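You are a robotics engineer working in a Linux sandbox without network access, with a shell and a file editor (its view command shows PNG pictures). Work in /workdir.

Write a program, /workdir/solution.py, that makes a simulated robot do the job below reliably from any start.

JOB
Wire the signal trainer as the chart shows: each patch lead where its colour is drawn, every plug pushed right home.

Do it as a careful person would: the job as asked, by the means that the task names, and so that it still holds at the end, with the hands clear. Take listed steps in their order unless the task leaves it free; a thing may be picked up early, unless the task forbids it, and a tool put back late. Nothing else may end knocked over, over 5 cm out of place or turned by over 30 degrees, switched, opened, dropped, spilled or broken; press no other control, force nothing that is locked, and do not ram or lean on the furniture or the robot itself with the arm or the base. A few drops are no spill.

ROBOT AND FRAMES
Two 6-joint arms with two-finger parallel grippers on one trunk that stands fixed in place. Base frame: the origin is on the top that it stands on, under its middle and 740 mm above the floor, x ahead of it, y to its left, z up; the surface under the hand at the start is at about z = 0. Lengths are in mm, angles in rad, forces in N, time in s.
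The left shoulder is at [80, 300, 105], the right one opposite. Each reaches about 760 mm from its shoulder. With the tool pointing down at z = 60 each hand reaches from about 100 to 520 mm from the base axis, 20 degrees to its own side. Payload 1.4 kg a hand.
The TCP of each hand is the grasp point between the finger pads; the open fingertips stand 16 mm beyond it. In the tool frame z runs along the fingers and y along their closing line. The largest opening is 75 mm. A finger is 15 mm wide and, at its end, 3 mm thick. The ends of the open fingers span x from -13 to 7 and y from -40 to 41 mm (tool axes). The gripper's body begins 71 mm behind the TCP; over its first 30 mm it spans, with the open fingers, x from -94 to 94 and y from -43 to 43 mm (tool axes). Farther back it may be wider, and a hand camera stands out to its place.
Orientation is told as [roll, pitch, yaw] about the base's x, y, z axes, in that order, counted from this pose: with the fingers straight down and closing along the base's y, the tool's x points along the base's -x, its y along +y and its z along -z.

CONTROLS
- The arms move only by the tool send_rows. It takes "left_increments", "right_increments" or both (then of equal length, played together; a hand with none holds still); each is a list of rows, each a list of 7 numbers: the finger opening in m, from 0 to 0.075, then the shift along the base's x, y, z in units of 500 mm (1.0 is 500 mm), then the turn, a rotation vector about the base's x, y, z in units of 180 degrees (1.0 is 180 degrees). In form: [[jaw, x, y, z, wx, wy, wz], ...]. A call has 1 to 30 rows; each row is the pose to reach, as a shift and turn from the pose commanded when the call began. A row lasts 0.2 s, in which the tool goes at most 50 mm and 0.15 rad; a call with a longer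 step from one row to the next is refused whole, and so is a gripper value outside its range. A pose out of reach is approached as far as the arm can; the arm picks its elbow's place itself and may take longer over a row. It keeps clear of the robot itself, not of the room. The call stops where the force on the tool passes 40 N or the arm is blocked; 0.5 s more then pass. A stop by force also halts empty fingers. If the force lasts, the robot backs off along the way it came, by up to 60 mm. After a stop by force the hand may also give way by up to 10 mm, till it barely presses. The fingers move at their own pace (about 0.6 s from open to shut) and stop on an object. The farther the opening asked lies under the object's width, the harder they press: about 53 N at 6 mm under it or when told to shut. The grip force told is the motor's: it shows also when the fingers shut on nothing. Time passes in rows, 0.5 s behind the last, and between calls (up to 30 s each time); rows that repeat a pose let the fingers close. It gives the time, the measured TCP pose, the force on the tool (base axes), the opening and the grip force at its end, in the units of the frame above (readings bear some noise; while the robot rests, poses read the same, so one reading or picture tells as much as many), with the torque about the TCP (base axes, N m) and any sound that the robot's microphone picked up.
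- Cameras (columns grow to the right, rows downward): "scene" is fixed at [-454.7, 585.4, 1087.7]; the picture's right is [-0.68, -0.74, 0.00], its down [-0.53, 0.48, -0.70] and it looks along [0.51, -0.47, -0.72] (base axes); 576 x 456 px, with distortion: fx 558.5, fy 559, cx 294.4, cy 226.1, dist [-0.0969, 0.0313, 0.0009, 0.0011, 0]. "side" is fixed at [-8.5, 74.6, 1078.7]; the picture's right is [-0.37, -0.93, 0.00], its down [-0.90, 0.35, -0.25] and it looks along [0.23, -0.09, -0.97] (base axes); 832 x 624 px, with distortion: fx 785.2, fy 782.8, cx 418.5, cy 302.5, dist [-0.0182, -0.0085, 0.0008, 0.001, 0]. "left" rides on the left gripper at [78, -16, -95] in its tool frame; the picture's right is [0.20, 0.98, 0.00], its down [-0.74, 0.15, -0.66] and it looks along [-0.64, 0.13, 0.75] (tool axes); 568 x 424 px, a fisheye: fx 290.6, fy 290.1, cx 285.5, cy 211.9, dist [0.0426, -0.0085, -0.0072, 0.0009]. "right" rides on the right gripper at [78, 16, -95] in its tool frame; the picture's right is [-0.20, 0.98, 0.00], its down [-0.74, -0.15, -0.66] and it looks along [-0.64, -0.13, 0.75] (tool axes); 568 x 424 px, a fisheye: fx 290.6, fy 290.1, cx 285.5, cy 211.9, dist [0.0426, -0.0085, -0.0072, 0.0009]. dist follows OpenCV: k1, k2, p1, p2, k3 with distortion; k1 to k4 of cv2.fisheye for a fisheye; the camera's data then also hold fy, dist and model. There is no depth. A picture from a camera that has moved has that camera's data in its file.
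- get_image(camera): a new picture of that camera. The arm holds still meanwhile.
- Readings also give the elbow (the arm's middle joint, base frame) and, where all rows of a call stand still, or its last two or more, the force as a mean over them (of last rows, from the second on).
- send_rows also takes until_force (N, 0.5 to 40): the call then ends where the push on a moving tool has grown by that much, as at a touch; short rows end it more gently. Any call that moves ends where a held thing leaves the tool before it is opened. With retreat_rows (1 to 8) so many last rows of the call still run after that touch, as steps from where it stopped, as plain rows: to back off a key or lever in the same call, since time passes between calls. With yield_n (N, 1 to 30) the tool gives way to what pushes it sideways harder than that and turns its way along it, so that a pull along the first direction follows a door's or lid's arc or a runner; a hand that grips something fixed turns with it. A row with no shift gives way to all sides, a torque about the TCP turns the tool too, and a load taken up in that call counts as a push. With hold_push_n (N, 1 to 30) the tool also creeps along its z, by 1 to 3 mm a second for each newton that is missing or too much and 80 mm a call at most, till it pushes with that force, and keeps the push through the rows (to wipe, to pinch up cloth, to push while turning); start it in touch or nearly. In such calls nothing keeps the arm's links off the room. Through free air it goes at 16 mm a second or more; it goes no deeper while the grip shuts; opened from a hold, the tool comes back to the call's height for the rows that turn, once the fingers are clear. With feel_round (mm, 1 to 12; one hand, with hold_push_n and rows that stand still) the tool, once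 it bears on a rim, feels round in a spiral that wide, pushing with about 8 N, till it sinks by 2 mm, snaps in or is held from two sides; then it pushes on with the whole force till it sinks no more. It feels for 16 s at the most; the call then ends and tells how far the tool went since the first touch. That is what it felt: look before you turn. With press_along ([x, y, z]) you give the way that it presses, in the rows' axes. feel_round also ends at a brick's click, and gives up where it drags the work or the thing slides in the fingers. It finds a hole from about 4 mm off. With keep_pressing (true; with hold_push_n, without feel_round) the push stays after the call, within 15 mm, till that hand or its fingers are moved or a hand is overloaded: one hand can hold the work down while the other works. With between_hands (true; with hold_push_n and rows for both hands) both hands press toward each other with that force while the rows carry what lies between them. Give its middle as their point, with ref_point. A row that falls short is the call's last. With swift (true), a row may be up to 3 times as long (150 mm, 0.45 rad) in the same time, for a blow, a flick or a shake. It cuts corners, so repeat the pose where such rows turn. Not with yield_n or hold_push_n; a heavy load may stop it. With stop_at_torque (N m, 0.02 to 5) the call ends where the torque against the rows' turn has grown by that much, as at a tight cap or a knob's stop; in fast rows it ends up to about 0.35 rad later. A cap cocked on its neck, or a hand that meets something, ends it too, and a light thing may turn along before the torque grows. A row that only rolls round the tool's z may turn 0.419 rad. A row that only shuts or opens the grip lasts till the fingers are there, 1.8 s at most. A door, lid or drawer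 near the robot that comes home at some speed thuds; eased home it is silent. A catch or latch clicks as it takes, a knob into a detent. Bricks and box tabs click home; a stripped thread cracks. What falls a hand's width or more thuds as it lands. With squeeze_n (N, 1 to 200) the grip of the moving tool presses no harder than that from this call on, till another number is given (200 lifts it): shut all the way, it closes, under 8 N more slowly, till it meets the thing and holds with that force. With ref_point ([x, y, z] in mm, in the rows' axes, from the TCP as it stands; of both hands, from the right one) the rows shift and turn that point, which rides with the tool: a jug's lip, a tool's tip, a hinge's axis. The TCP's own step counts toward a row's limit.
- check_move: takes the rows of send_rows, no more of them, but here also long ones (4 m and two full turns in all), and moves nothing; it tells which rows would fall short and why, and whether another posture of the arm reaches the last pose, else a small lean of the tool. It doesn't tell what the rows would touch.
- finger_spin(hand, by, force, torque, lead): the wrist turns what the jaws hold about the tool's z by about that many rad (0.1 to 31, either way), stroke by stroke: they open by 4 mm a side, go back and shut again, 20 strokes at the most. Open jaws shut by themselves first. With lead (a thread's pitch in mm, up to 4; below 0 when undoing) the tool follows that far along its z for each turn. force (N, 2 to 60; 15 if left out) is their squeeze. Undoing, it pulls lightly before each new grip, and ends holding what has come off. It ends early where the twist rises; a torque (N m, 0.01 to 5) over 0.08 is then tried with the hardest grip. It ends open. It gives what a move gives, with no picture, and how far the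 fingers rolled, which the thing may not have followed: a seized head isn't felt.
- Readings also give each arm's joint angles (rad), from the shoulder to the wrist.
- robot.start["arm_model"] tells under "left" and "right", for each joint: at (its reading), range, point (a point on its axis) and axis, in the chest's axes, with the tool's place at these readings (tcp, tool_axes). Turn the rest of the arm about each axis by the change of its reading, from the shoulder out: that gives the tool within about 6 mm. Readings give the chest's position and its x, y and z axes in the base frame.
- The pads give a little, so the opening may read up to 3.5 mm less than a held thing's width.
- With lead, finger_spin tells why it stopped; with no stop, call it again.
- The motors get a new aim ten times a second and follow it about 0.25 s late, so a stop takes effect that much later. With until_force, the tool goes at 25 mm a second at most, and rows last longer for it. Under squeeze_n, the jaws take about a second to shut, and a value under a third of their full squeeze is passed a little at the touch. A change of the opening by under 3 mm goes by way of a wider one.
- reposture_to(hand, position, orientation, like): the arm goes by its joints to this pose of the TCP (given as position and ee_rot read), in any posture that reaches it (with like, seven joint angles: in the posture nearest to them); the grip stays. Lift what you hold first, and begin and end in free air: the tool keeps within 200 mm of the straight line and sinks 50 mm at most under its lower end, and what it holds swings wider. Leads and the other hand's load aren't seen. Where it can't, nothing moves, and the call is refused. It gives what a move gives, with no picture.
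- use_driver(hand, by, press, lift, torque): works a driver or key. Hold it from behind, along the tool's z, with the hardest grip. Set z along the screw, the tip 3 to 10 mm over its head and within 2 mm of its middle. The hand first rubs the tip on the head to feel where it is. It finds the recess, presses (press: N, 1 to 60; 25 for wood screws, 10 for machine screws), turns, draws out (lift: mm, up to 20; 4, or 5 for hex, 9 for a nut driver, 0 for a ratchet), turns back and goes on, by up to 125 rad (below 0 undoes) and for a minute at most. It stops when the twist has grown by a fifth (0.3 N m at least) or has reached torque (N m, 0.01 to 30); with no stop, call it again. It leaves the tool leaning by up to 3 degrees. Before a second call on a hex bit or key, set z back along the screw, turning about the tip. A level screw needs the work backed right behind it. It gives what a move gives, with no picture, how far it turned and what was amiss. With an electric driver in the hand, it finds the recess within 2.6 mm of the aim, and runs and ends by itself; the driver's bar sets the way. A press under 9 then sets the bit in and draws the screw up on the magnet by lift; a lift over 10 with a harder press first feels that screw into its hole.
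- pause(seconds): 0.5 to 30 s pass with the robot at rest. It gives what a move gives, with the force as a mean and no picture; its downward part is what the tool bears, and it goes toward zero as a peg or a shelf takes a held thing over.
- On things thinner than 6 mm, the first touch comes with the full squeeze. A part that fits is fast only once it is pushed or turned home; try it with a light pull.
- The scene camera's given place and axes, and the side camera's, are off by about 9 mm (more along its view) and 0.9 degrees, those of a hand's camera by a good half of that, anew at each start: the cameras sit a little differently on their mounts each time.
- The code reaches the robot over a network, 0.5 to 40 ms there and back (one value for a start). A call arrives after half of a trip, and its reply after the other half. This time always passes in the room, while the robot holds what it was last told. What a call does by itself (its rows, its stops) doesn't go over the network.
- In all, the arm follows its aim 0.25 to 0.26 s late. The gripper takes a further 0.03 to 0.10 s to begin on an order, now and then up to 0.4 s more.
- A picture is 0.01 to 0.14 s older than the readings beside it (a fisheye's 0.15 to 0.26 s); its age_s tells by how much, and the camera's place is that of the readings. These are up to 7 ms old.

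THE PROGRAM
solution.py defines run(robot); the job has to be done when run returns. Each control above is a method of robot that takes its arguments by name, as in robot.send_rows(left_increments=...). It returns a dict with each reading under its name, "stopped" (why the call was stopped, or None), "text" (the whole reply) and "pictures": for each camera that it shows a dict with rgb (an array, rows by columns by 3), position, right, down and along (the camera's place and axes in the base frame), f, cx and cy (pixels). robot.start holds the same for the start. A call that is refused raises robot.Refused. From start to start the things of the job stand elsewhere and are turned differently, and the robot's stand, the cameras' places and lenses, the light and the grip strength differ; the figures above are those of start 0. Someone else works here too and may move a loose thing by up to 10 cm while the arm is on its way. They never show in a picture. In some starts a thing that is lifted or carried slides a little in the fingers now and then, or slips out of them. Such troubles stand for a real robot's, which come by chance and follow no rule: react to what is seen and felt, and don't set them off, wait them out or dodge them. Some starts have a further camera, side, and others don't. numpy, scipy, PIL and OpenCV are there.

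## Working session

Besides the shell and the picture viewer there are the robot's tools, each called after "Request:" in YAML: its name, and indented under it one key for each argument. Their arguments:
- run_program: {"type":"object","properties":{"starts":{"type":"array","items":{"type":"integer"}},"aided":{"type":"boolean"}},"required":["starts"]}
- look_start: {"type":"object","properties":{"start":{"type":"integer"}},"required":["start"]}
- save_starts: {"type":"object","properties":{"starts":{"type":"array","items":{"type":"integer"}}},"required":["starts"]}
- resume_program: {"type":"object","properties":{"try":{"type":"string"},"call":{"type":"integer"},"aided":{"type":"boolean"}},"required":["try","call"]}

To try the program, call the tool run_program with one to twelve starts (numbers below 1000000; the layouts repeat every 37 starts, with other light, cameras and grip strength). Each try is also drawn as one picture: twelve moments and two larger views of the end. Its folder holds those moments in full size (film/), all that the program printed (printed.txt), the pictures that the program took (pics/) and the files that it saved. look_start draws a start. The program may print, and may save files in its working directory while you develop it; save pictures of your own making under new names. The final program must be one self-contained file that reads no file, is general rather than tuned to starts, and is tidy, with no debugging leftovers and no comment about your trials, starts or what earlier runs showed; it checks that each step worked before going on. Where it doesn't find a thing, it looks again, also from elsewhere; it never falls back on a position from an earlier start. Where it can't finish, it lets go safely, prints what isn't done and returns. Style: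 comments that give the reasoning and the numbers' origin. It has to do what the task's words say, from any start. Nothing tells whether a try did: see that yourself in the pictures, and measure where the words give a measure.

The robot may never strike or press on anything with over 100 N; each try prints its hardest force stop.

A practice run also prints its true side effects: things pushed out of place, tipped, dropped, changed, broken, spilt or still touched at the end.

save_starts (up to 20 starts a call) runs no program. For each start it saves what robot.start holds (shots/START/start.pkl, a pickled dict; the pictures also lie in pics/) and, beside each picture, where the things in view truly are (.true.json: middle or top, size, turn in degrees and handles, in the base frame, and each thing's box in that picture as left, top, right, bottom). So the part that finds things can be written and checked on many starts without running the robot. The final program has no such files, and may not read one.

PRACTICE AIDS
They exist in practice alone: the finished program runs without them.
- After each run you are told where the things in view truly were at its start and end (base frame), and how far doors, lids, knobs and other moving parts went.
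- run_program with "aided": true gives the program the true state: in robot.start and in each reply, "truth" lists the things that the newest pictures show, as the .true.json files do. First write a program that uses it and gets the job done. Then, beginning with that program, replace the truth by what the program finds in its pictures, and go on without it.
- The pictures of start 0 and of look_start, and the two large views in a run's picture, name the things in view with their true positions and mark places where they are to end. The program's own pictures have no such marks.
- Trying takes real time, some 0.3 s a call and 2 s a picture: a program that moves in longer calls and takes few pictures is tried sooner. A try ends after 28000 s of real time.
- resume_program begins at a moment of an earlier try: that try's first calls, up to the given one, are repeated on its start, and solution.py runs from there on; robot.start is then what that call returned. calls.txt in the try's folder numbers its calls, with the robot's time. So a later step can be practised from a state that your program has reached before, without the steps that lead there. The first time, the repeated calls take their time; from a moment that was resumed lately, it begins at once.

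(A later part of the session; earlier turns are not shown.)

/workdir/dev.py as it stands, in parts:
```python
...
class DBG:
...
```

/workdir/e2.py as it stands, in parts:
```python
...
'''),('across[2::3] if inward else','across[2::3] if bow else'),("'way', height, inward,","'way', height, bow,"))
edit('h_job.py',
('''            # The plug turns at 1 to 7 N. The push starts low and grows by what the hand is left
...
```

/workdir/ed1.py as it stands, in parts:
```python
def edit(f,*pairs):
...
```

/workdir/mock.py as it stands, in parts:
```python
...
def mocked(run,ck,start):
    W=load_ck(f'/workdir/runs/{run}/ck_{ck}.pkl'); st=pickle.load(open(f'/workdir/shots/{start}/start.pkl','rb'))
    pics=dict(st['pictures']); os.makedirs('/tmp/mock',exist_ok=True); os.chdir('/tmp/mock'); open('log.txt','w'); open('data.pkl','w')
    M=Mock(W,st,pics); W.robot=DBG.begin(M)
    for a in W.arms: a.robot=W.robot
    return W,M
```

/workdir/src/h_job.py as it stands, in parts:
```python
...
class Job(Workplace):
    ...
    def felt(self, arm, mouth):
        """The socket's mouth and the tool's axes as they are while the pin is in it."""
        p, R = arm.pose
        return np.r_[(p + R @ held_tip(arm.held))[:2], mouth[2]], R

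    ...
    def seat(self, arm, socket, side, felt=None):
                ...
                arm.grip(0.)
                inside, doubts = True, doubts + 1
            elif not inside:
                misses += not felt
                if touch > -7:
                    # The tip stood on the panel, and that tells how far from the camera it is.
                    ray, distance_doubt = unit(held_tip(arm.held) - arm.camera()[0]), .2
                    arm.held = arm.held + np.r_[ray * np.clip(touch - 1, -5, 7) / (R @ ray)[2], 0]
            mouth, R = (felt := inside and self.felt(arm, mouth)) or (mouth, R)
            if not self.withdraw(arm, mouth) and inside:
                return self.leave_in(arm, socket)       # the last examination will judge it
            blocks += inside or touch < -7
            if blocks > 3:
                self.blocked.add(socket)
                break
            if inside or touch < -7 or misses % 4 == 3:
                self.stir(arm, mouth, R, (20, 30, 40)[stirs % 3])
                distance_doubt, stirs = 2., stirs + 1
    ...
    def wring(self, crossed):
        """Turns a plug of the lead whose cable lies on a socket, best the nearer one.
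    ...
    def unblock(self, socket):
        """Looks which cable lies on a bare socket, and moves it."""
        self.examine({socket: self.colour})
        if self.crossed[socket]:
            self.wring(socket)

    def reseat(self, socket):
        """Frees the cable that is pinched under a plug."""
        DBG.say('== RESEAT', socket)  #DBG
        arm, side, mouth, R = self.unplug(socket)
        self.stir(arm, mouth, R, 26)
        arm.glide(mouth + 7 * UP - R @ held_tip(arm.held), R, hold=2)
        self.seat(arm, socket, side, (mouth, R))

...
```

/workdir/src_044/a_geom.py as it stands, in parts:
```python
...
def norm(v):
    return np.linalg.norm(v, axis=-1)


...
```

```bash
cd /workdir && python3 - <<'E'
from ed1 import edit
edit('h_job.py',("""            mouth, R = (felt := inside and self.felt(arm, mouth)) or (mouth, R)
""","""            felt = inside and self.felt(arm, mouth)
            if felt:
                mouth, R = felt
"""))
E
cat t45.py; echo ------; cat t66.py; echo -----; cat t74.py; echo ----; cat mock.py
```

```text
from mock import *
W,M=mocked('036_start13',291,13); b=W.bench; print(b.seated); arm=W.workers[0]
import traceback
def T(name,f):
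    t=time.time(); n=DBG.robot.n; t0=M.t
    try: r=f()
    except Setback as e: r=e
    print(name,repr(r)[:80],'calls',DBG.robot.n-n,'sim %.0f cpu %.1f'%(M.t-t0,time.time()-t))
W.colour='yellow'
T('locate',W.locate_trainer)
T('examine',lambda:W.examine({3:'yellow'})); b.seated[3]='yellow'
for k in range(4): T('unhook',lambda:W.unhook(arm,k))
M.heard='snap'
T('reseat',lambda:W.reseat(3)); T('recover',W.recover); b.seated.pop(3,None)
W.examine=lambda s:[]
T('rehang',lambda:W.rehang('yellow')); T('recover',W.recover)
W.colour='red'; T('connect',lambda:W.connect('red')); T('recover',W.recover); T('finish',W.finish)
------
from mock import *
for run,st in (('041_start0',0),('041_start15',15),('041_start22',22)):
    ck=sorted(int(f.split('_')[-1][:-4]) for f in glob.glob(f'/workdir/runs/{run}/ck_*'))[-1]
    W,M=mocked(run,ck,st); b=W.bench; print(run,len(b.seated))
    for c in W.wiring:
        t=time.time(); print(' ',c,{s:[a for a in (0,-100,-60,60,100) if list(W.holds(s,a*DEG))] for s in W.wiring[c]},round(time.time()-t,1))
def T(name,f):
    t=time.time(); n=DBG.robot.n; t0=M.t
    try: r=f()
    except Setback as e: r=e
    print(name,repr(r)[:80],'calls',DBG.robot.n-n,'sim %.0f cpu %.1f'%(M.t-t0,time.time()-t))
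W.colour='red'
for k in range(4): T('wring',lambda:W.wring('yellow')); print(np.array(W.wrung['yellow'])/DEG)
T('unblock',lambda:W.unblock(10))
os.system('grep -a "WRING\|BUG\|EXAM" log.txt')
-----
from dev import *
W=load_ck('runs/044_start39/ck_343.pkl'); b=W.bench; arm=W.arms[1]
R=[r for r in records('runs/044_start39') if r[1]=='view']
for call in (338,355,372):
    v=unslim([r[2] for r in R if r[0]==call][0]); v.arm=arm; arm.q=v.q; arm.lag=v.lag; W.active=arm; W.colour='red'; arm.jaw=28
    W.seen['red']=W.plugs_in(v,'red'); plan=W.plan('red',30.)
    g=plan.grasp; goal=arm.solve(g.p+30*UP,g.R); print(call,arm.q*100,goal*100, b.local(g.p))
    for height in (0,110,140,170,210):
        up,down=(W.lifted(arm,q,height) for q in (arm.q,goal)); across=np.linspace(up[-1],down[-1],25)[1:-1]
        path=np.vstack([up[-1],across,down[::-1]]); room=b.room(arm,path,28,0.); i=room.argmin()
        print(height,room.min().round(),i,path[i]*100,arm.kin.joints(path[i])[1:].round().tolist(),arm.place(path[i])[0])
print(arm.kin.base,b.chart,b.edges)
----
from dev import *
import sys,tempfile
class Mock:
    class Refused(Exception): pass
    def __init__(s,W,start,pics):
        s.start=start; s.W=W; s.pics=pics; s.cmd={a.hand:a.kin.forward(a.q+a.lag) for a in W.arms}; s.q={a.hand:a.q.copy() for a in W.arms}; s.w={a.hand:24. for a in W.arms}; s.t=0; s.K={a.hand:a.kin for a in W.arms}; s.heard=''
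    def reply(s):
        r=dict(stopped=None,text='',time=s.t,heard=s.heard)
        for h in s.q:
            p,R=s.K[h].forward(s.q[h]); r[h+'_position']=p; r[h+'_ee_rot']=Rotation.from_matrix(R@DOWN).as_euler('xyz'); r[h+'_width']=s.w[h]; r[h+'_force']=[0,0,0]; r[h+'_finger_force']=4
        return r
    def send_rows(s,**k):
        h='left' if 'left_increments' in k else 'right'; rows=np.array(k[h+'_increments']); p0,R0=s.cmd[h]; assert 1<=len(rows)<=30
        lp,lR=p0,R0
        for r in rows:
            p,R=p0+500*r[1:4],exp_rot(r[4:]*np.pi)@R0; assert norm(p-lp)<50 and norm(log_rot(R@lR.T))<.15,(norm(p-lp),norm(log_rot(R@lR.T))); lp,lR=p,R
            a=s.K[h].inverse(p,R); s.q[h]=np.clip(s.q[h],a-PLAY,a+PLAY)
        s.cmd[h]=p,R; s.w[h]=r[0]*1e3 if r[0]>0 else 11.5; s.t+=.2*len(rows)+.5
        return s.reply()
    def get_image(s,camera):
        r=s.reply(); r['pictures']={camera:s.pics[camera]}; return r
def mocked(run,ck,start):
    W=load_ck(f'/workdir/runs/{run}/ck_{ck}.pkl'); st=pickle.load(open(f'/workdir/shots/{start}/start.pkl','rb'))
    pics=dict(st['pictures']); os.makedirs('/tmp/mock',exist_ok=True); os.chdir('/tmp/mock'); open('log.txt','w'); open('data.pkl','w')
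    M=Mock(W,st,pics); W.robot=DBG.begin(M)
    for a in W.arms: a.robot=W.robot
    return W,M
```

```bash
cd /workdir && cat src/g_setup.py
```

```text
# ---------------------------------------------------------------- getting to know the place

class Setback(Exception):
    """A step did not work; the job goes on with a new look."""


class Lost(Setback):
    """A loose plug cannot be seen, or not be reached."""


class Workplace:
    """The arms, what they know of the bench, and their ways through free air."""
    LEG = 80.                           # mm between checks for a cable that has caught the hand

    def __init__(self, robot):
        self.robot = robot
        self.arms = [Arm(robot, hand) for hand in ('left', 'right')]
        self.bench = Bench(self.arms)
        self.workers = []               # arms that reach the trainer
        self.active = None
        self.wiring = {}                # colour: its two sockets
        self.edges = []                 # the table's, in the trainer's frame
        self.recent = collections.deque(maxlen=10)      # the latest views
        self.shaken = False             # whether the trainer may have been moved

    def look(self, arm):
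        view = arm.look()
        view.sight = open_sight(view)
        self.recent.append(view)
        DBG.look(self, view)  #DBG
        return view

    def lifted(self, arm, q, height):
        """Motor angles from q straight up to `height`."""
        p, R = arm.place(q)
        return np.vstack([q, arm.reach(vec(p[0], p[1], np.arange(height, p[2] + 2, -20)[::-1]), R)])

    def way(self, arm, goal, lowest):
        """Motor angles up, across and down to `goal`, on the lowest way that is clear.

        The joints swing the hand out toward the chart and the wrist swings it toward the cameras'
        pole, so the way across may have to be bowed: toward the arm's base or away from the pole.
        """
        heights, ways = (0, 110, 140, 170, 210), []
        line = np.linspace(arm.pose[0], arm.place(goal)[0], 12)
        if norm(line[-1] - line[0]) > 50 and self.bench.floor(line).any():
            # The empty hand goes over the cables' arches; a held lead would drag its other end along.
            heights = (165, 210, 135) if self.bench.seated and arm.jaw else (135, 170, 210)
        for height, bow in sorted(itertools.product(heights, (0, -40, 45, -80, 90, -140)),
                                  key=lambda way: heights.index(way[0]) + abs(way[1]) / 50):
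            up, down = (self.lifted(arm, q, max(height, lowest)) for q in (arm.q, goal))
            across = np.linspace(up[-1], down[-1], 25)[1:-1]
            if bow:
                (p, R), swell = arm.place(across), np.sin(np.arange(1, 24) * np.pi / 24) ** .6
                across = arm.reach(p + bow * swell[:, None] * heading(bearing(p - arm.kin.base * (bow < 0))), R)
            path = np.vstack([up[-1], across, down[::-1]])      # straight up is always the way out
            room = self.bench.room(arm, path, max(arm.jaw, 12), 0., arm.held)
            spare = (room - np.minimum(12, np.linspace(room[0], room[-1], len(room)) - 3)).min()
            if arm.tether:
                spare = min(spare, arm.tether.along(np.vstack([up, path]))[2].min() / 3 - 3)
            ways.append((spare, np.vstack([up[1:], across[2::3] if bow else across[:0], down[::-1]])))
            if spare >= 0:
                DBG.say('travel', arm.hand, 'way', height, bow, 'to', self.bench.local(arm.place(goal)[0]))  #DBG
                return ways[-1][1]
        spare, path = max(ways, key=lambda way: way[0])
        DBG.say('travel', arm.hand, 'spare', round(spare), 'to', self.bench.local(arm.place(goal)[0]))  #DBG
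        if spare < -10:
            raise Setback('no clear way for the %s arm' % arm.hand)
        return path

    def advance(self, arm, path, hold=1):
        """Follows a path leg by leg; returns the number of legs left undone.

        A cable that catches the hand bends the soft wrist long before the force stops the arm,
        and before the trainer slides. The hand then goes back along that leg.
        """
        path = np.vstack([arm.q, path])
        steps = norm(np.diff(arm.kin.forward(path)[0], axis=0)) + 40 * norm(np.diff(path[:, 3:], axis=0))
        length = np.r_[0, np.cumsum(steps + 1e-6)]
        legs = int(length[-1] / self.LEG) + 1 if self.bench.seated or not arm.jaw else 1
        for left in range(legs, 0, -1):
            begin, end = length[-1] * (1 - np.array([left, left - 1]) / legs)
            marks = np.r_[begin, length[(length > begin + 3) & (length < end - 3)], end]
            leg = np.array([np.interp(marks, length, q) for q in path.T]).T
            stopped = arm.follow(leg[1:], hold=hold * (left == 1), touching=left > 1)
            if stopped and 'held thing' in stopped and arm.width > 9.5:     # the plug only settled in the grip
                stopped = arm.follow(leg[-1:], hold=hold)
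            if stopped or arm.held_back(.06 if left > 1 else .12):
                DBG.snag(self, arm, left, legs)  #DBG
                arm.follow(leg[max(norm(leg - arm.q).argmin() - 1, 0)::-1])
                self.shaken = True
                return left
        return 0

    def unhook(self, arm, attempt):
        """Tries to shed a cable that has caught the empty hand.

        Nearer to the panel the cable is slack. There the hand rises upright, or dips its camera
        and backs away, or spins one way or the other.
        """
        p, R = arm.pose
        spot, side, arm.jaw = (p + self.bench.world(MIDDLE)) * [.5, .5, 0], bearing(R[:, 0]), 40.
        back, height, tilt = np.array([[(0, 150, 0), (0, 260, 0)], [(0, 170, -55), (90, 170, -55)],
                                       [(0, 190, 0)] * 2, [(0, 190, 0)] * 2][attempt]).T
        path = arm.reach(spot - back[:, None] * heading(side) + height[:, None] * UP, tool_axes(side, tilt * DEG))
        path[:, 5] = arm.q[5] + wrap(path[:, 5] - arm.q[5]) + np.array([0, (0, 0, 2.6, -2.6)[attempt]])
        path = arm.kin.limited(path)
        DBG.say('== UNHOOK', attempt)  #DBG
        with contextlib.suppress(Setback):
            if not self.advance(arm, self.way(arm, path[0], 0)) and self.bench.room(arm, np.linspace(*path, 9), 40).min() > 0:
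                self.advance(arm, path[1:])

    def travel(self, arm, goal, lowest=0., hold=1):
        """Takes an arm to the motor angles `goal`, with the other one out of its way."""
        if self.active not in (None, arm):
            self.park(self.active)
        self.active, jaw = arm, arm.jaw
        for attempt in range(5):
            left = self.advance(arm, self.way(arm, goal, lowest), hold)
            if not left:
                return
            if left == 1 or not jaw or attempt == 4:    # something is in the way, or a held lead is caught
                raise Setback('the %s arm was held up on its way' % arm.hand)
            self.unhook(arm, attempt)
            arm.jaw = jaw

    def park(self, arm):
        """Folds an arm back over its own side of the table."""
        self.active = arm
        for yaw, lean in ((.15, -.45), (.6, -.3), (.15, -.2)):
            with contextlib.suppress(Setback):
                self.travel(arm, np.array([yaw * np.sign(arm.kin.base[1]), lean, 1.85, 1.15, np.pi / 2, 0]), 170)
                self.active = None
                return
        raise Setback('the %s arm does not come clear' % arm.hand)

    def look_at(self, arm, target, distances=(190, 230), lowest=120., unlike=(), near=None, **options):
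        """A picture of the target from a direction unlike that of the given views, in a posture
        near the given one; None if it is out of reach."""
        q, cost = self.bench.viewpoints(arm, target, distances, lowest, **options)
        p, R = arm.place(q)
        cost += .15 * norm(q - arm.q) if near is None else .6 * norm(q - near)
        for view in unlike:
            cost += 3 * ramp(norm(unit(p + R @ arm.mount.t - target) - unit(view.t - target)), .55, 0)
        for i in np.argsort(cost)[:3]:
            with contextlib.suppress(Setback):
                if cost[i] < np.inf:
                    self.travel(arm, q[i], lowest, hold=2)
                    return self.look(arm)
        return None

    # ------------------------------------------------------------ trainer and arms

    def place_trainer(self, x, y, yaw):
        """The table's edges were seen from the trainer, so they get better with its place."""
        bench = self.bench
        bench.t, bench.yaw = vec(x, y, 0), yaw
        bench.edges = [(bench.R @ normal, offset + bench.t @ bench.R @ normal) for normal, offset in self.edges]

    def find_trainer(self, pictures):
        """Roughly, from the pictures of the fixed cameras."""
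        views = [View(picture) for picture in pictures]
        fits = [search_panel(view, (120, 640, -760, 560), 2., np.arange(-40, 41, 1.5) * DEG) for view in views]
        if max(fits)[0] < 4.5:          # of 14 sockets; clutter reaches about 3
            raise Setback('the trainer was not found')
        self.edges = find_edges([view.within(vec(x, y, 0), turn(2, yaw))
                                 for view, (score, x, y, yaw) in zip(views, fits) if score > 4.5])
        self.place_trainer(*max(fits)[1:])

    def locate_trainer(self):
        """Looks whether the trainer still stands where it did; two views must agree that it does not."""
        bench, views = self.bench, []
        arm = self.active if self.active in self.workers else self.workers[-1]
        places, arm.jaw = [np.r_[bench.world(MIDDLE)[:2], bench.yaw]], SHUT
        for _ in range(4):
            view = self.look_at(arm, bench.world(MIDDLE), (230, 270), 165, unlike=views)
            views += [view] if view else []
            placed = view and self.print.register(self.print.search(view.within(bench.t, bench.R)))
            if placed:
                R = view.R @ placed.R.T
                place = np.r_[(view.t + R @ (MIDDLE - placed.t))[:2], bearing(R[:, 0])]
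                # The calibration is good to about 2 mm and 0.5 degrees.
                agree = [i for i, other in enumerate(places) if norm((place - other) / [4, 4, 1.3 * DEG]) < 1]
                DBG.say('trainer', (place - places[0]) / [1, 1, DEG], agree)  #DBG
                if agree and agree[0]:
                    x, y, bench.yaw = (place + places[agree[0]]) / 2
                    bench.t = (vec(x, y, 0) - bench.R @ MIDDLE) * [1, 1, 0]
                if agree:
                    break
                places.append(place)
        self.shaken = False

    def calibrate(self, sightings):
        """Fits the arms' errors and the trainer's place to the sockets seen in many views."""
        bench, n = self.bench, len(SPREAD)
        arms = [arm for arm in self.arms if any(view.arm is arm for view, _ in sightings)]
        data = []
        for arm in arms:
            views, found = zip(*[s for s in sightings if s[0].arm is arm])
            data.append((np.array([v.q for v in views]), np.array([v.lag for v in views]),
                         np.repeat(np.arange(len(views)), [len(f) for f in found]),
                         SOCKETS[[i for f in found for i in f]], np.array([uv for f in found for uv in f.values()])))

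        def misfits(x):
            for k, (arm, (q, lag, index, sockets, pixels)) in enumerate(zip(arms, data)):
                errors = USUAL + SPREAD * x[3 + n * k:][:n]
                (p, R), (t, M) = arm.place(q, lag, errors), arm.camera(errors)
                points = sockets @ turn(2, x[2]).T + vec(x[0], x[1], 0)
                yield arm.mount.lens(apply(inv(R @ M)[index], points - (p + R @ t)[index])) - pixels
        x = np.concatenate([bench.t[:2], [bench.yaw]] + [(arm.errors - USUAL) / SPREAD for arm in arms])
        # The sockets of one view share its error, so each counts as if it were 2 px uncertain.
        x = least_squares(lambda x: np.r_[np.vstack(list(misfits(x))).ravel() / 2, x[3:]], x,
                          x_scale=np.r_[10, 10, .03, np.ones(len(x) - 3)]).x
        self.place_trainer(*x[:3])
        for k, arm in enumerate(arms):
            arm.errors = USUAL + SPREAD * x[3 + n * k:][:n]
        return np.concatenate([np.sqrt(np.bincount(d[2], norm(e) ** 2) / np.bincount(d[2]))
                               for d, e in zip(data, misfits(x))])

    def refreshed(self, view):
        """A view placed anew by the latest calibration."""
        placed = view.arm.view(view.picture, view.q, view.lag)
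        placed.sight, placed.width = view.sight, view.width
        return placed

    def tour(self):
        """Looks at the panel from postures as unlike as possible; returns the views."""
        bench, sightings, views = self.bench, [], []
        self.workers = [arm for arm in self.arms if norm(bench.world(CASE.mean(0)) - arm.kin.base) < 560]
        for arm in sorted(self.workers, key=lambda arm: norm(bench.t - arm.kin.base)):
            visited, good, arm.jaw = [], 0, SHUT
            while good < 10 and len(visited) < 18:
                # The first view keeps well away, as the trainer's place may be 40 mm off until then.
                options = [bench.viewpoints(arm, bench.world(vec(x, y, TOP)), (170, 210, 250), 120 if good > 2 else 165)
                           for x in (-70, -20) for y in (-60, 0, 60)]
                q, cost = (np.concatenate(part) for part in zip(*options))
                if visited:
                    cost -= 5 * norm((q[:, None] - visited) * [1.5, 1, 1, 1, 1.3, .6]).min(1) * min(1, .3 + .25 * good)
                if cost.min() == np.inf:
                    break
                visited.append(q[cost.argmin()])
                try:
                    self.travel(arm, visited[-1], 140, hold=2)
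                except Setback:
                    continue
                views.append(self.look(arm))
                found = find_collars(views[-1].within(bench.t, bench.R), 40 if good > 2 else 110)
                DBG.say('tour', arm.hand, len(found))  #DBG
                if len(found) >= 6:
                    good += 1
                    sightings.append((views[-1], found))
                    errors = self.calibrate(sightings)
            if good < 6:
                self.workers.remove(arm)
        if not self.workers:
            raise Setback('the hand cameras did not get to see the panel')
        if np.median(errors) > 2 or errors.max() > 6:   # px; a sound fit leaves under 1
            raise Setback('the trainer did not stay in its place')
        DBG.say('calibrated', errors, bench.t, bench.yaw / DEG, [a.errors * np.r_[[1e3] * 18, 1, 1, 1, [1e3] * 5] for a in self.workers])  #DBG
        placed = [resect(self.refreshed(view).within(bench.t, bench.R), SOCKETS[list(found)],
                         np.array(list(found.values())), .7, 4., .015) for view, found in sightings]
        for arm in self.workers:
            arm.white = panel_white([view for view in placed if view.arm is arm])
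        self.print = Print(placed)
        return [self.refreshed(view) for view in views]

    def study_chart(self):
        """Looks at the chart from several sides, until two views place it and it is plain to read."""
        bench, views, sights = self.bench, [], []
        for attempt in range(10):
            target = bench.world(vec(190, (0, 60, -60)[attempt % 3], CHART_MIDDLE - 15))
            arm = self.active if self.active in self.workers and attempt < 5 else self.workers[attempt % len(self.workers)]
            view = self.look_at(arm, target, (260, 300, 340), 150, unlike=views, tilts=(-75, -60, -45))
            if view:
                views.append(view)
                pose, contrast = find_chart(bench, view)
                DBG.say('chart', contrast)  #DBG
                if contrast > .38:      # a true fit gives 0.4 to 0.6
                    sights.append((pose, view))
            wiring = read_chart(sights) if len(sights) > (attempt < 5) else None
            if wiring:
                self.wiring, bench.chart = wiring, chart_foot(sights)
                DBG.say('chart', bench.local(bench.chart[0]), (bench.chart[1] - bench.yaw) / DEG, self.wiring)  #DBG
                return
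        raise Setback('the chart could not be read')

    def prepare(self):
        """Finds the trainer, calibrates the arms on it and reads the chart; returns the views of the panel.

        If that fails, the arms are folded back, as they may hide the trainer, and all is done anew.
        """
        pictures = {k: v for k, v in self.robot.start['pictures'].items() if k in ('scene', 'side')}
        self.bench.t = vec(900, 0, 0)   # out of the way until it is found
        for attempt in range(3):
            try:
                self.find_trainer(pictures.values())
                views = self.tour()
                self.study_chart()
                return views
            except Setback as setback:
                DBG.say('SETBACK', setback)  #DBG
                if attempt == 2:
                    raise
            for arm in self.arms:
                arm.errors = USUAL.copy()
                with contextlib.suppress(Setback):
                    self.park(arm)
            pictures = {k: self.robot.get_image(camera=k)['pictures'][k] for k in pictures}
```

```bash
cd /workdir && ls runs/044_start48 runs/044_start61 | grep ck_ | tr '\n' ' '; ls shots | tr '\n' ' '; cat > t75.py <<'E'
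from mock import *
def T(name,f):
    t=time.time(); n=DBG.robot.n; t0=M.t
    try: r=f()
    except Setback as e: r=e
    print(name,repr(r)[:80],'calls',DBG.robot.n-n,'sim %.0f cpu %.1f'%(M.t-t0,time.time()-t))
for run,st in (('044_start48',11),('044_start39',2)):
    ck=sorted(int(f.split('_')[-1][:-4]) for f in glob.glob(f'/workdir/runs/{run}/ck_*'))[-1]
    W,M=mocked(run,ck,st); b=W.bench; print(run,b.seated,len(W.workers))
    heap = vec(-15 if len(W.workers) == 1 else -67, 0, TOP)
    print(sorted(W.wiring, key=lambda colour: (GREYS.index(colour) if colour in GREYS else -1, norm(SOCKETS[list(W.wiring[colour])] - heap).sum())))
    W.colour='yellow'; W.crossed[3]='red'
    for k in range(3): T('wring',lambda:W.wring(3)); print(np.array(W.wrung['red'])/DEG)
    T('unblock',lambda:W.unblock(3))
    M.heard='snap'; b.seated[3]='yellow'
    T('reseat',lambda:W.reseat(3)); T('recover',W.recover)
    os.system('grep -a "WRING\|BUG\|EXAM" log.txt')
E
python3 t75.py; python3 t45.py
```

```text
ck_1000.pkl ck_125.pkl ck_1250.pkl ck_1325.pkl ck_1382.pkl ck_1416.pkl ck_1447.pkl ck_1512.pkl ck_1530.pkl ck_1561.pkl ck_183.pkl ck_230.pkl ck_25.pkl ck_280.pkl ck_356.pkl ck_450.pkl ck_506.pkl ck_550.pkl ck_622.pkl ck_657.pkl ck_69.pkl ck_861.pkl ck_875.pkl ck_913.pkl ck_978.pkl stuck_1079.png stuck_1092.png stuck_1236.png stuck_341.png stuck_402.png stuck_415.png stuck_436.png stuck_725.png stuck_738.png stuck_761.png stuck_774.png stuck_796.png stuck_809.png stuck_832.png stuck_964.png ck_1053.pkl ck_1086.pkl ck_1130.pkl ck_1194.pkl ck_1225.pkl ck_1244.pkl ck_126.pkl ck_1282.pkl ck_1302.pkl ck_1345.pkl ck_1420.pkl ck_1438.pkl ck_1474.pkl ck_1535.pkl ck_1553.pkl ck_171.pkl ck_204.pkl ck_26.pkl ck_275.pkl ck_324.pkl ck_379.pkl ck_400.pkl ck_446.pkl ck_504.pkl ck_552.pkl ck_591.pkl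 ck_674.pkl ck_72.pkl ck_728.pkl ck_813.pkl ck_881.pkl ck_940.pkl ck_993.pkl stuck_1582.png stuck_1595.png stuck_1615.png stuck_1628.png stuck_1651.png stuck_1664.png stuck_1687.png 0 1 10 11 12 13 14 15 16 17 18 19 2 20 21 22 23 24 25 26 3 4 5 6 7 8 9 [0] == WRING red 10 right -120.0 side -161.9 21.0
[19] == WRING red 10 right -120.0 side -101.94 18.0
[36] == WRING red 10 right -120.0 side -131.94 18.0
[63] == EXAMINED 3 {3: (-1, [], 'r50')}
[0] == WRING red 10 left 120.0 side 58.16 21.0
[18] == WRING red 10 left 90.0 side 88.09 21.0
[36] == WRING red 10 left 90.0 side 88.1 21.0
[63] == EXAMINED 3 {3: (-1, [], 'r50')}
044_start48 {11: 'green', 2: 'green', 0: 'red', 10: 'red', 8: 'yellow', 6: 'blue', 7: 'black', 13: 'black', 12: 'white', 9: 'blue', 5: 'white', 3: 'yellow'} 1
['green', 'yellow', 'red', 'blue', 'black', 'white']
wring None calls 19 sim 27 cpu 1.9
[   0.   -99.3 -219.3]
wring None calls 17 sim 28 cpu 1.8
[   0.   -99.3 -219.3 -339.3]
wring None calls 17 sim 24 cpu 1.8
[   0.   -99.3 -219.3 -339.3 -459.3]
unblock None calls 10 sim 13 cpu 0.6
reseat None calls 22 sim 34 cpu 0.9
recover None calls 3 sim 4 cpu 0.0
044_start39 {11: 'green', 2: 'green', 8: 'yellow', 9: 'blue', 6: 'blue', 7: 'black', 13: 'black', 12: 'white', 5: 'white', 10: 'red', 0: 'red'} 2
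['green', 'red', 'yellow', 'blue', 'black', 'white']
wring None calls 18 sim 26 cpu 2.5
[  0. 120.]
wring None calls 18 sim 26 cpu 2.4
[  0. 120. 210.]
wring None calls 18 sim 26 cpu 2.4
[  0. 120. 210. 300.]
unblock None calls 9 sim 9 cpu 0.7
reseat None calls 24 sim 37 cpu 0.9
recover None calls 3 sim 4 cpu 0.0
{11: 'green', 2: 'green', 8: 'yellow', 3: 'yellow'}
locate None calls 13 sim 14 cpu 1.8
examine [] calls 9 sim 11 cpu 0.7
unhook None calls 4 sim 5 cpu 0.0
unhook None calls 4 sim 5 cpu 0.0
unhook None calls 4 sim 7 cpu 0.0
unhook None calls 4 sim 8 cpu 0.0
reseat None calls 25 sim 40 cpu 1.0
recover None calls 3 sim 4 cpu 0.0
rehang Setback('the plug turned in the fingers') calls 35 sim 32 cpu 2.5
recover None calls 7 sim 8 cpu 1.5
connect Lost('no loose red plug was found') calls 74 sim 81 cpu 6.2
recover None calls 3 sim 2 cpu 0.0
Not done: the red plug is not in 24 V; the red plug is not in SENSOR +; the yellow plug is not in OUT 1; the yellow plug is not in MOTOR +; the blue plug is not in COM 1; the blue plug is not in MOTOR -; the white plug is not in OUT 3; the white plug is not in LAMP +; the black plug is not in COM 2; the black plug is not in LAMP -; the plug in IN 2 was not seen right home; the plug in SENSOR - was not seen right home
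finish None calls 3 sim 4 cpu 0.0/workdir/t75.py:17: SyntaxWarning: invalid escape sequence '\|'
  os.system('grep -a "WRING\|BUG\|EXAM" log.txt')
```

```bash
cd /workdir && cat src/a_geom.py src/b_arm.py
```

```text
import collections
import contextlib
import copy
import itertools

import cv2
import numpy as np
from scipy import ndimage
from scipy.optimize import least_squares
from scipy.spatial.transform import Rotation

UP = np.array([0., 0., 1.])
DOWN = np.diag([-1., 1., -1.])      # tool axes at roll = pitch = yaw = 0
DEG = np.pi / 180


# ---------------------------------------------------------------- geometry

def turn(axis, angle):
    """Rotation matrices about base axis 0, 1 or 2, for any array of angles."""
    angle = np.asarray(angle, float)
    i, j = (axis + 1) % 3, (axis + 2) % 3
    R = np.zeros(angle.shape + (3, 3))
    R[..., axis, axis] = 1
    R[..., i, i] = R[..., j, j] = np.cos(angle)
    R[..., j, i] = np.sin(angle)
    R[..., i, j] = -np.sin(angle)
    return R


def exp_rot(v):
    """Rotation matrices for any array of rotation vectors."""
    cross, angle = np.cross(np.eye(3), np.asarray(v, float)[..., None, :]), norm(v)[..., None, None] / np.pi
    return np.eye(3) + np.sinc(angle) * cross + np.sinc(angle / 2) ** 2 / 2 * cross @ cross


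def log_rot(R):
    return Rotation.from_matrix(R).as_rotvec()


def inv(R):
    return np.swapaxes(R, -1, -2)


def apply(R, v):
    return (R @ np.asarray(v, float)[..., None])[..., 0]


def vec(*parts):
    return np.stack(np.broadcast_arrays(*parts), -1).astype(float)


def norm(v):
    return np.linalg.norm(v, axis=-1)


def unit(v):
    return v / (norm(v)[..., None] + 1e-12)


def heading(angle):
    return vec(np.cos(angle), np.sin(angle), 0)


def bearing(v):
    return np.arctan2(v[..., 1], v[..., 0])


def wrap(angle):
    return (angle + np.pi) % (2 * np.pi) - np.pi


def combos(*axes):
    """Every combination of the given values, as one flat array for each axis."""
    return [a.ravel() for a in np.meshgrid(*axes, indexing='ij')]


def tool_axes(side, tilt):
    """Tool with its camera side toward the bearing `side`; tilt > 0 lifts that side."""
    return turn(2, np.asarray(side) + np.pi) @ turn(1, tilt) @ DOWN


class Kinematics:
    """Closed-form model of an arm: a yaw joint, three parallel pitch joints, two wrist joints."""
    USED = [0, 1, 3, 4, 5, 6]           # the third of the seven listed joints is fixed

    def __init__(self, start, hand):
        model, chest = start['arm_model'][hand], np.array(start['chest position'])
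        at, self.range, points, axes = (np.array(model[k], float)[self.USED]
                                        for k in ('at', 'range', 'point', 'axis'))
        self.range[0] = np.sort(self.range[0] * np.sign(axes[0, 2]))    # the left yaw reads mirrored
        self.range[2, 0] = max(self.range[2, 0], .6)                    # a nearly stretched arm is limp
        # Turn the model to the posture with the upper arm upright and the tool straight down.
        chain = np.vstack([points, model['tcp']]) + chest
        change = np.array([0, 0, 1, 1, 1, 0]) * np.pi / 2 - at
        for i in range(5, -1, -1):
            chain[i + 1:] = (chain[i + 1:] - chain[i]) @ exp_rot(unit(axes[i]) * change[i]).T + chain[i]
        self.base = chain[0] * [1, 1, 0]
        wrist = vec(chain[5, 0], self.base[1], chain[4, 2])
        self.wrist = DOWN @ (wrist - chain[6])
        # Links in the arm's plane, as complex numbers (outward + i * up).
        self.links = np.diff(np.vstack([self.base, chain[1:4], wrist]) @ [1, 0, 1j])

    def plane(self, q):
        pitch = np.cumsum(q[..., :4] * [0, 1, 1, 1], -1) - np.array([0, 0, .5, 1]) * np.pi
        return np.cumsum(self.links * np.exp(-1j * pitch), -1), pitch[..., 3]

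    def joints(self, q):
        """Places of shoulder, elbow, wrist pitch joint and wrist centre."""
        c = self.plane(q)[0]
        return self.base + c.real[..., None] * heading(q[..., :1]) + c.imag[..., None] * UP

    def forward(self, q):
        R = (turn(2, q[..., 0]) @ turn(1, self.plane(q)[1]) @ turn(0, np.pi / 2 - q[..., 4])
             @ turn(2, -q[..., 5]) @ DOWN)
        return self.joints(q)[..., 3, :] - R @ self.wrist, R

    def inverse(self, p, R):
        w = p + R @ self.wrist - self.base
        yaw = bearing(w)
        M = turn(2, -yaw) @ R @ DOWN
        pitch = np.arctan2(M[..., 0, 2], M[..., 2, 2])
        shoulder, upper, fore, last = self.links
        c = np.hypot(w[..., 0], w[..., 1]) + 1j * w[..., 2] - shoulder - last * np.exp(-1j * pitch)
        bend = np.arccos(np.clip((abs(c) ** 2 - abs(upper) ** 2 - abs(fore) ** 2)
                                 / (2 * abs(upper * fore)), -1, 1))
        lean = np.angle((abs(upper) + abs(fore) * np.exp(-1j * bend)) * upper / c)
        elbow = bend + np.angle(fore / upper) + np.pi / 2
        return vec(yaw, lean, elbow, pitch + np.pi - lean - elbow,
                   np.pi / 2 + np.arcsin(np.clip(M[..., 1, 2], -1, 1)),
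                   -np.arctan2(M[..., 1, 0], M[..., 1, 1]))

    def margin(self, q):
        """Distance (rad) to the nearest joint limit."""
        return np.minimum(q - self.range[:, 0], self.range[:, 1] - q).min(-1)

    def limited(self, q):
        return np.clip(q, self.range[:, 0] + .03, self.range[:, 1] - .03)

    def jacobian(self, q, point):
        """Motion (m/rad) of a point of the tool for each joint."""
        p, R = self.forward(q + 1e-4 * np.eye(7, 6))
        moved = p + R @ point
        return (moved[:6] - moved[6]).T * 10

    def gravity(self, q):
        """Rough weight torques (N m), from lumped masses (kg) along a light arm."""
        def energy(q):
            z = self.plane(q)[0].imag
            p, R = self.forward(q)
            return (z @ [.75, 1.25, .95, .4] + .7 * (p + R @ [-40, 0, -110])[..., 2]) * 9.81e-3
        e = energy(q[..., None, :] + 1e-4 * np.eye(7, 6))
        return (e[..., 6:] - e[..., :6]) / 1e-4


class View:
    """A picture with its lens and its place; the columns of R are right, down and along."""

    def __init__(self, picture, t=None, R=None):
        self.picture, self.rgb = picture, picture['rgb']
        self.t = np.array(picture['position'], float) if t is None else t
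        self.R = R if R is not None else Rotation.from_matrix(
            np.array([picture[k] for k in ('right', 'down', 'along')]).T).as_matrix()
        self.focal = np.array([picture['f'], picture.get('fy', picture['f'])])
        self.centre = np.array([picture['cx'], picture['cy']])
        self.dist = np.array(picture.get('dist', np.zeros(5)), float)
        self.fisheye = picture.get('model') == 'fisheye'

    def at(self, t, R):
        view = copy.copy(self)
        view.t, view.R = t, R
        return view

    def within(self, t, R):
        """The same view, told in the frame that stands at (t, R)."""
        return self.at(R.T @ (self.t - t), R.T @ self.R)

    def lens(self, c):
        """Pixels of points in camera axes; points far outside the lens's field land off the picture."""
        x, y, z = c[..., 0], c[..., 1], c[..., 2]
        r = np.hypot(x, y) + 1e-9
        angle = np.arctan2(r, z)
        if self.fisheye:
            gain = angle * np.polyval(np.r_[self.dist[3::-1], 1], angle * angle) / r
            flat = np.where((angle < 1.25)[..., None], c[..., :2] * gain[..., None], 9)
        else:
            k1, k2, p1, p2, k3 = self.dist
            x, y = x / np.maximum(z, 1), y / np.maximum(z, 1)
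            r2 = x * x + y * y
            gain = 1 + r2 * (k1 + r2 * (k2 + r2 * k3))
            flat = np.where((angle < .85)[..., None],
                            vec(x * gain + 2 * p1 * x * y + p2 * (r2 + 2 * x * x),
                                y * gain + 2 * p2 * x * y + p1 * (r2 + 2 * y * y)), 9)
        return flat * self.focal + self.centre

    def project(self, points):
        return self.lens((points - self.t) @ self.R)

    def ray(self, uv):
        flat = (np.asarray(uv, float) - self.centre) / self.focal
        if self.fisheye:
            angle = r = norm(flat)
            for _ in range(8):
                angle = r / np.polyval(np.r_[self.dist[3::-1], 1], np.minimum(angle, 1.25) ** 2)
            c = np.concatenate([unit(flat) * np.sin(angle)[..., None], np.cos(angle)[..., None]], -1)
        else:
            flat = cv2.undistortPoints(flat.reshape(-1, 1, 2), np.eye(3), self.dist).reshape(flat.shape)
            c = unit(vec(flat[..., 0], flat[..., 1], 1))
        return c @ self.R.T

    def on_plane(self, uv, z):
        ray = self.ray(uv)
        return self.t + ray * (z - self.t[2]) / ray[..., 2:]


def sample(image, uv):
    """Bilinear values of an image at any array of pixels; 0 outside."""
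    flat = uv.reshape(-1, 2).astype(np.float32)
    n = len(flat)
    flat = np.pad(flat, ((0, -n % 1024), (0, 0))).reshape(-1, 1024, 2)
    values = cv2.remap(image, flat, None, cv2.INTER_LINEAR)
    return values.reshape((-1,) + image.shape[2:])[:n].reshape(uv.shape[:-1] + image.shape[2:])


def grid(x0, x1, y0, y1, step, z=0.):
    return vec(np.arange(x0, x1, step)[:, None], np.arange(y0, y1, step), z)


# ---------------------------------------------------------------- one arm

STIFFNESS = np.array([80., 80., 80., 10., 10., 10.])        # of the joint servos, N m/rad
PLAY = np.array([9., 15., 15., 14., 14., 12.]) * 1e-3       # friction torque over stiffness, rad
# What is calibrated, as (usual value, spread): joint zeros (rad), sag under weight (rad/N m),
# backlash of the gears (rad), the camera's shift (mm) and turn (rad) on its mount, and the
# lean of the arm's base (rad).
USUAL, SPREAD = np.array(
    [(0, .015), (0, .01), (0, .01), (0, .035), (0, .035), (0, .035)]
    + [(0, 1e-9), (.0005, .001), (.0005, .001), (.004, .004), (0, .003), (0, 1e-9)]
    + [(.0025, .002), (.0005, .001), (.0005, .001), (.0005, .001), (.001, .002), (.001, .002)]
    + [(0, 5)] * 3 + [(0, .007)] * 3 + [(0, .006)] * 2).T


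class Arm:
    """Moves one arm in calibrated coordinates.

    A joint stays put until its aim is PLAY ahead of it, so every aim is given that lead in
    the direction in which the joint has to go. `lag` is the aim's present lead.
    """

    def __init__(self, robot, hand):
        self.robot, self.hand = robot, hand
        self.kin = Kinematics(robot.start, hand)
        self.errors = USUAL.copy()
        self.lag = np.zeros(6)
        self.jaw = robot.start[hand + '_width']
        self.white = np.ones(3)
        self.held = self.tether = None  # the grip on the plug in hand, and its cable
        self.sounds = ''
        self.mount = View(robot.start['pictures'][hand]).within(*self.read_pose(robot.start))
        self.note(robot.start)

    def read_pose(self, reply):
        return (np.array(reply[self.hand + '_position'], float),
                Rotation.from_euler('xyz', reply[self.hand + '_ee_rot']).as_matrix() @ DOWN)

    def note(self, reply):
        self.reply = reply
        self.sounds += str(reply.get('heard') or '')
        self.q = self.kin.inverse(*self.read_pose(reply))
        self.width = reply[self.hand + '_width']
        self.force = np.array(reply[self.hand + '_force'])
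        self.squeeze = reply[self.hand + '_finger_force']

    def bend(self, q, lag=0., errors=None):
        """True joint angles less the motors' angles."""
        errors = self.errors if errors is None else errors
        return errors[:6] + errors[6:12] * self.kin.gravity(q) - errors[12:18] * np.clip(lag / PLAY, -1, 1)

    def place(self, q, lag=0., errors=None):
        """Where the tool truly is at the motor angles q."""
        errors = self.errors if errors is None else errors
        p, R = self.kin.forward(q + self.bend(q, lag, errors))
        lean = exp_rot(np.r_[errors[24:], 0])
        return (p - self.kin.base) @ lean.T + self.kin.base, lean @ R

    @property
    def pose(self):
        return self.place(self.q, self.lag)

    def solve(self, p, R, lag=0.):
        lean = exp_rot(np.r_[self.errors[24:], 0])
        q = self.kin.inverse((p - self.kin.base) @ lean + self.kin.base, lean.T @ R)
        return q - self.bend(q - self.errors[:6], lag)

    def reach(self, p, R):
        """Motor angles for these places of the TCP. High up or far out the arm cannot keep the tool's
        tilt, which then gives way about the fingertips, no more than it must."""
        axis = np.cross(heading(bearing(p - self.kin.base)), UP)
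        q = self.solve(p[:, None], exp_rot(np.arange(0, 76, 3)[:, None] * DEG * axis[:, None]) @ R[..., None, :, :])
        margin = np.minimum(self.kin.range[3, 1] - q[..., 3], q[..., 2] - self.kin.range[2, 0])
        return self.kin.limited(q[np.arange(len(p)), np.minimum(margin, .04).argmax(1)])

    def camera(self, errors=None):
        """The camera's calibrated place in the tool frame."""
        errors = self.errors if errors is None else errors
        return self.mount.t + errors[18:21], exp_rot(errors[21:24]) @ self.mount.R

    def view(self, picture, q, lag):
        (p, R), (t, M) = self.place(q, lag), self.camera()
        view = View(picture, p + R @ t, R @ M)
        view.arm, view.q, view.lag, view.width = self, q, lag, self.width
        return view

    def look(self):
        picture = self.robot.get_image(camera=self.hand)['pictures'][self.hand]
        return self.view(picture, self.q.copy(), self.lag.copy())

    def send(self, aims, hold=1, touching=False, **options):
        """Plays joint aims as rows; returns why the call was stopped, if it was."""
        before, aims = self.q, np.array([self.q + self.lag, *aims, *[aims[-1]] * hold])
        p, R = self.kin.forward(aims)
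        rows = np.c_[np.full(len(aims) - 1, self.jaw / 1000), (p[1:] - p[0]) / 500,
                     log_rot(R[1:] @ R[0].T) / np.pi]
        self.note(self.robot.send_rows(**{self.hand + '_increments': rows.tolist()}, **options))
        self.aim, self.lag = aims[-1], aims[-1] - self.q
        self.stopped = self.reply['stopped'] or 'out of reach' in self.reply['text'] and abs(self.lag).max() > .1 and 'out of reach'
        if self.tether:
            self.tether = self.tether.after(self.q[None] if self.stopped else aims)
        if self.stopped:
            self.lag = np.zeros(6)          # a stop sets the aim to where the arm is
        elif not touching:
            # A joint that has travelled trails by its whole play, whatever was believed before.
            last = aims[-1] - aims[-2 - hold]
            travelled = (abs(self.q - before) > .02) & (abs(last) > .004)
            self.lag = np.where(travelled, PLAY * np.sign(last), np.clip(self.lag, -PLAY, PLAY))
        return self.stopped

    def held_back(self, bend):
        """Whether something bends the wrist by that many rad or pulls the hand aside, once it has settled."""
        aim = self.aim
        for attempt in range(2):
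            strain = abs(aim - self.q) - PLAY
            if strain[3:].max() < bend and strain[:3].max() < .12 and norm(self.force[:2]) < 17:
                return False
            self.lag = aim - self.q
            if not attempt:
                self.send([aim], touching=True)
        return True

    def play(self, aims, step=35., hold=1, **options):
        """Sends aims in rows of at most `step` mm and 0.11 rad, in as many calls as it takes."""
        for _ in range(12):
            rows, last = [], self.q + self.lag
            for aim in aims:
                p, R = self.kin.forward(np.linspace(last, aim, 9))
                n = int(8 * max(norm(np.diff(p, axis=0)).max() / step,
                                norm(log_rot(R[1:] @ inv(R[:-1]))).max() / .11)) + 1
                rows += list(np.linspace(last, aim, n + 1)[1:])
                last = aim
            if len(rows) + hold <= 30:
                return self.send(rows, hold=hold, **options)
            if self.send(rows[:25], hold=0, **options):
                return self.stopped
            aims = rows[25:]
        return 'the arm does not follow'

    def follow(self, path, **options):
        """Takes the joints through the given motor angles."""
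        q, lag, aims = self.q, self.lag, []
        for goal in path:
            moves = abs(goal - q) > .0015
            q, lag = np.where(moves, goal, q), np.where(moves, PLAY * np.sign(goal - q), lag)
            aims.append(q + lag)
        return self.play(aims, **options)

    def straight(self, p, R=None, pitch=12.):
        """Motor angles along the straight way to a pose."""
        p0, R0 = self.pose
        w = np.zeros(3) if R is None else log_rot(R @ R0.T)
        part = np.linspace(0, 1, int(max(norm(p - p0) / pitch, norm(w) / .09)) + 2)[1:, None]
        return self.solve(p0 + part * (p - p0), exp_rot(part * w) @ R0, self.lag)

    def glide(self, p, R=None, **options):
        return self.follow(self.straight(p, R), **options)

    def pushing(self, p, R, force, point):
        """The aim at which the soft joints hold a pose while the tool's `point` exerts `force`."""
        q = self.solve(p, R)
        return q + self.kin.jacobian(q, point).T @ force / STIFFNESS

    def grip(self, opening, **options):
        self.jaw = opening
        return self.send([self.q + self.lag], hold=0, touching=True, **options)

    def align(self, point, goal):
        """Turns the wrist until the shoulder alone can lower the tool's `point` onto `goal`.

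        The large joints stick and slip by 2 to 4 mm at the tool, the wrist by less than 1 mm if it
        always comes slowly from the same side. Returns the joints' remaining changes.
        """
        wrist, used = np.array([0, 0, 0, 1, 1, 0]), [1, 3, 4]
        for attempt in range(6):
            (p, R), change = self.pose, np.zeros(6)
            change[used] = np.linalg.solve(self.kin.jacobian(self.q, point)[:, used] * 1e3, goal - p - R @ point)
            if attempt == 5 or attempt and norm(change * wrist) < .003:
                return change
            lead = self.lag if attempt else np.where(wrist, PLAY, self.lag)
            aim = self.q + lead + change * wrist
            self.send([aim - back * wrist for back in (.06, .06, .04, .025, .018, .012, .008, .004, 0)], touching=True)
```

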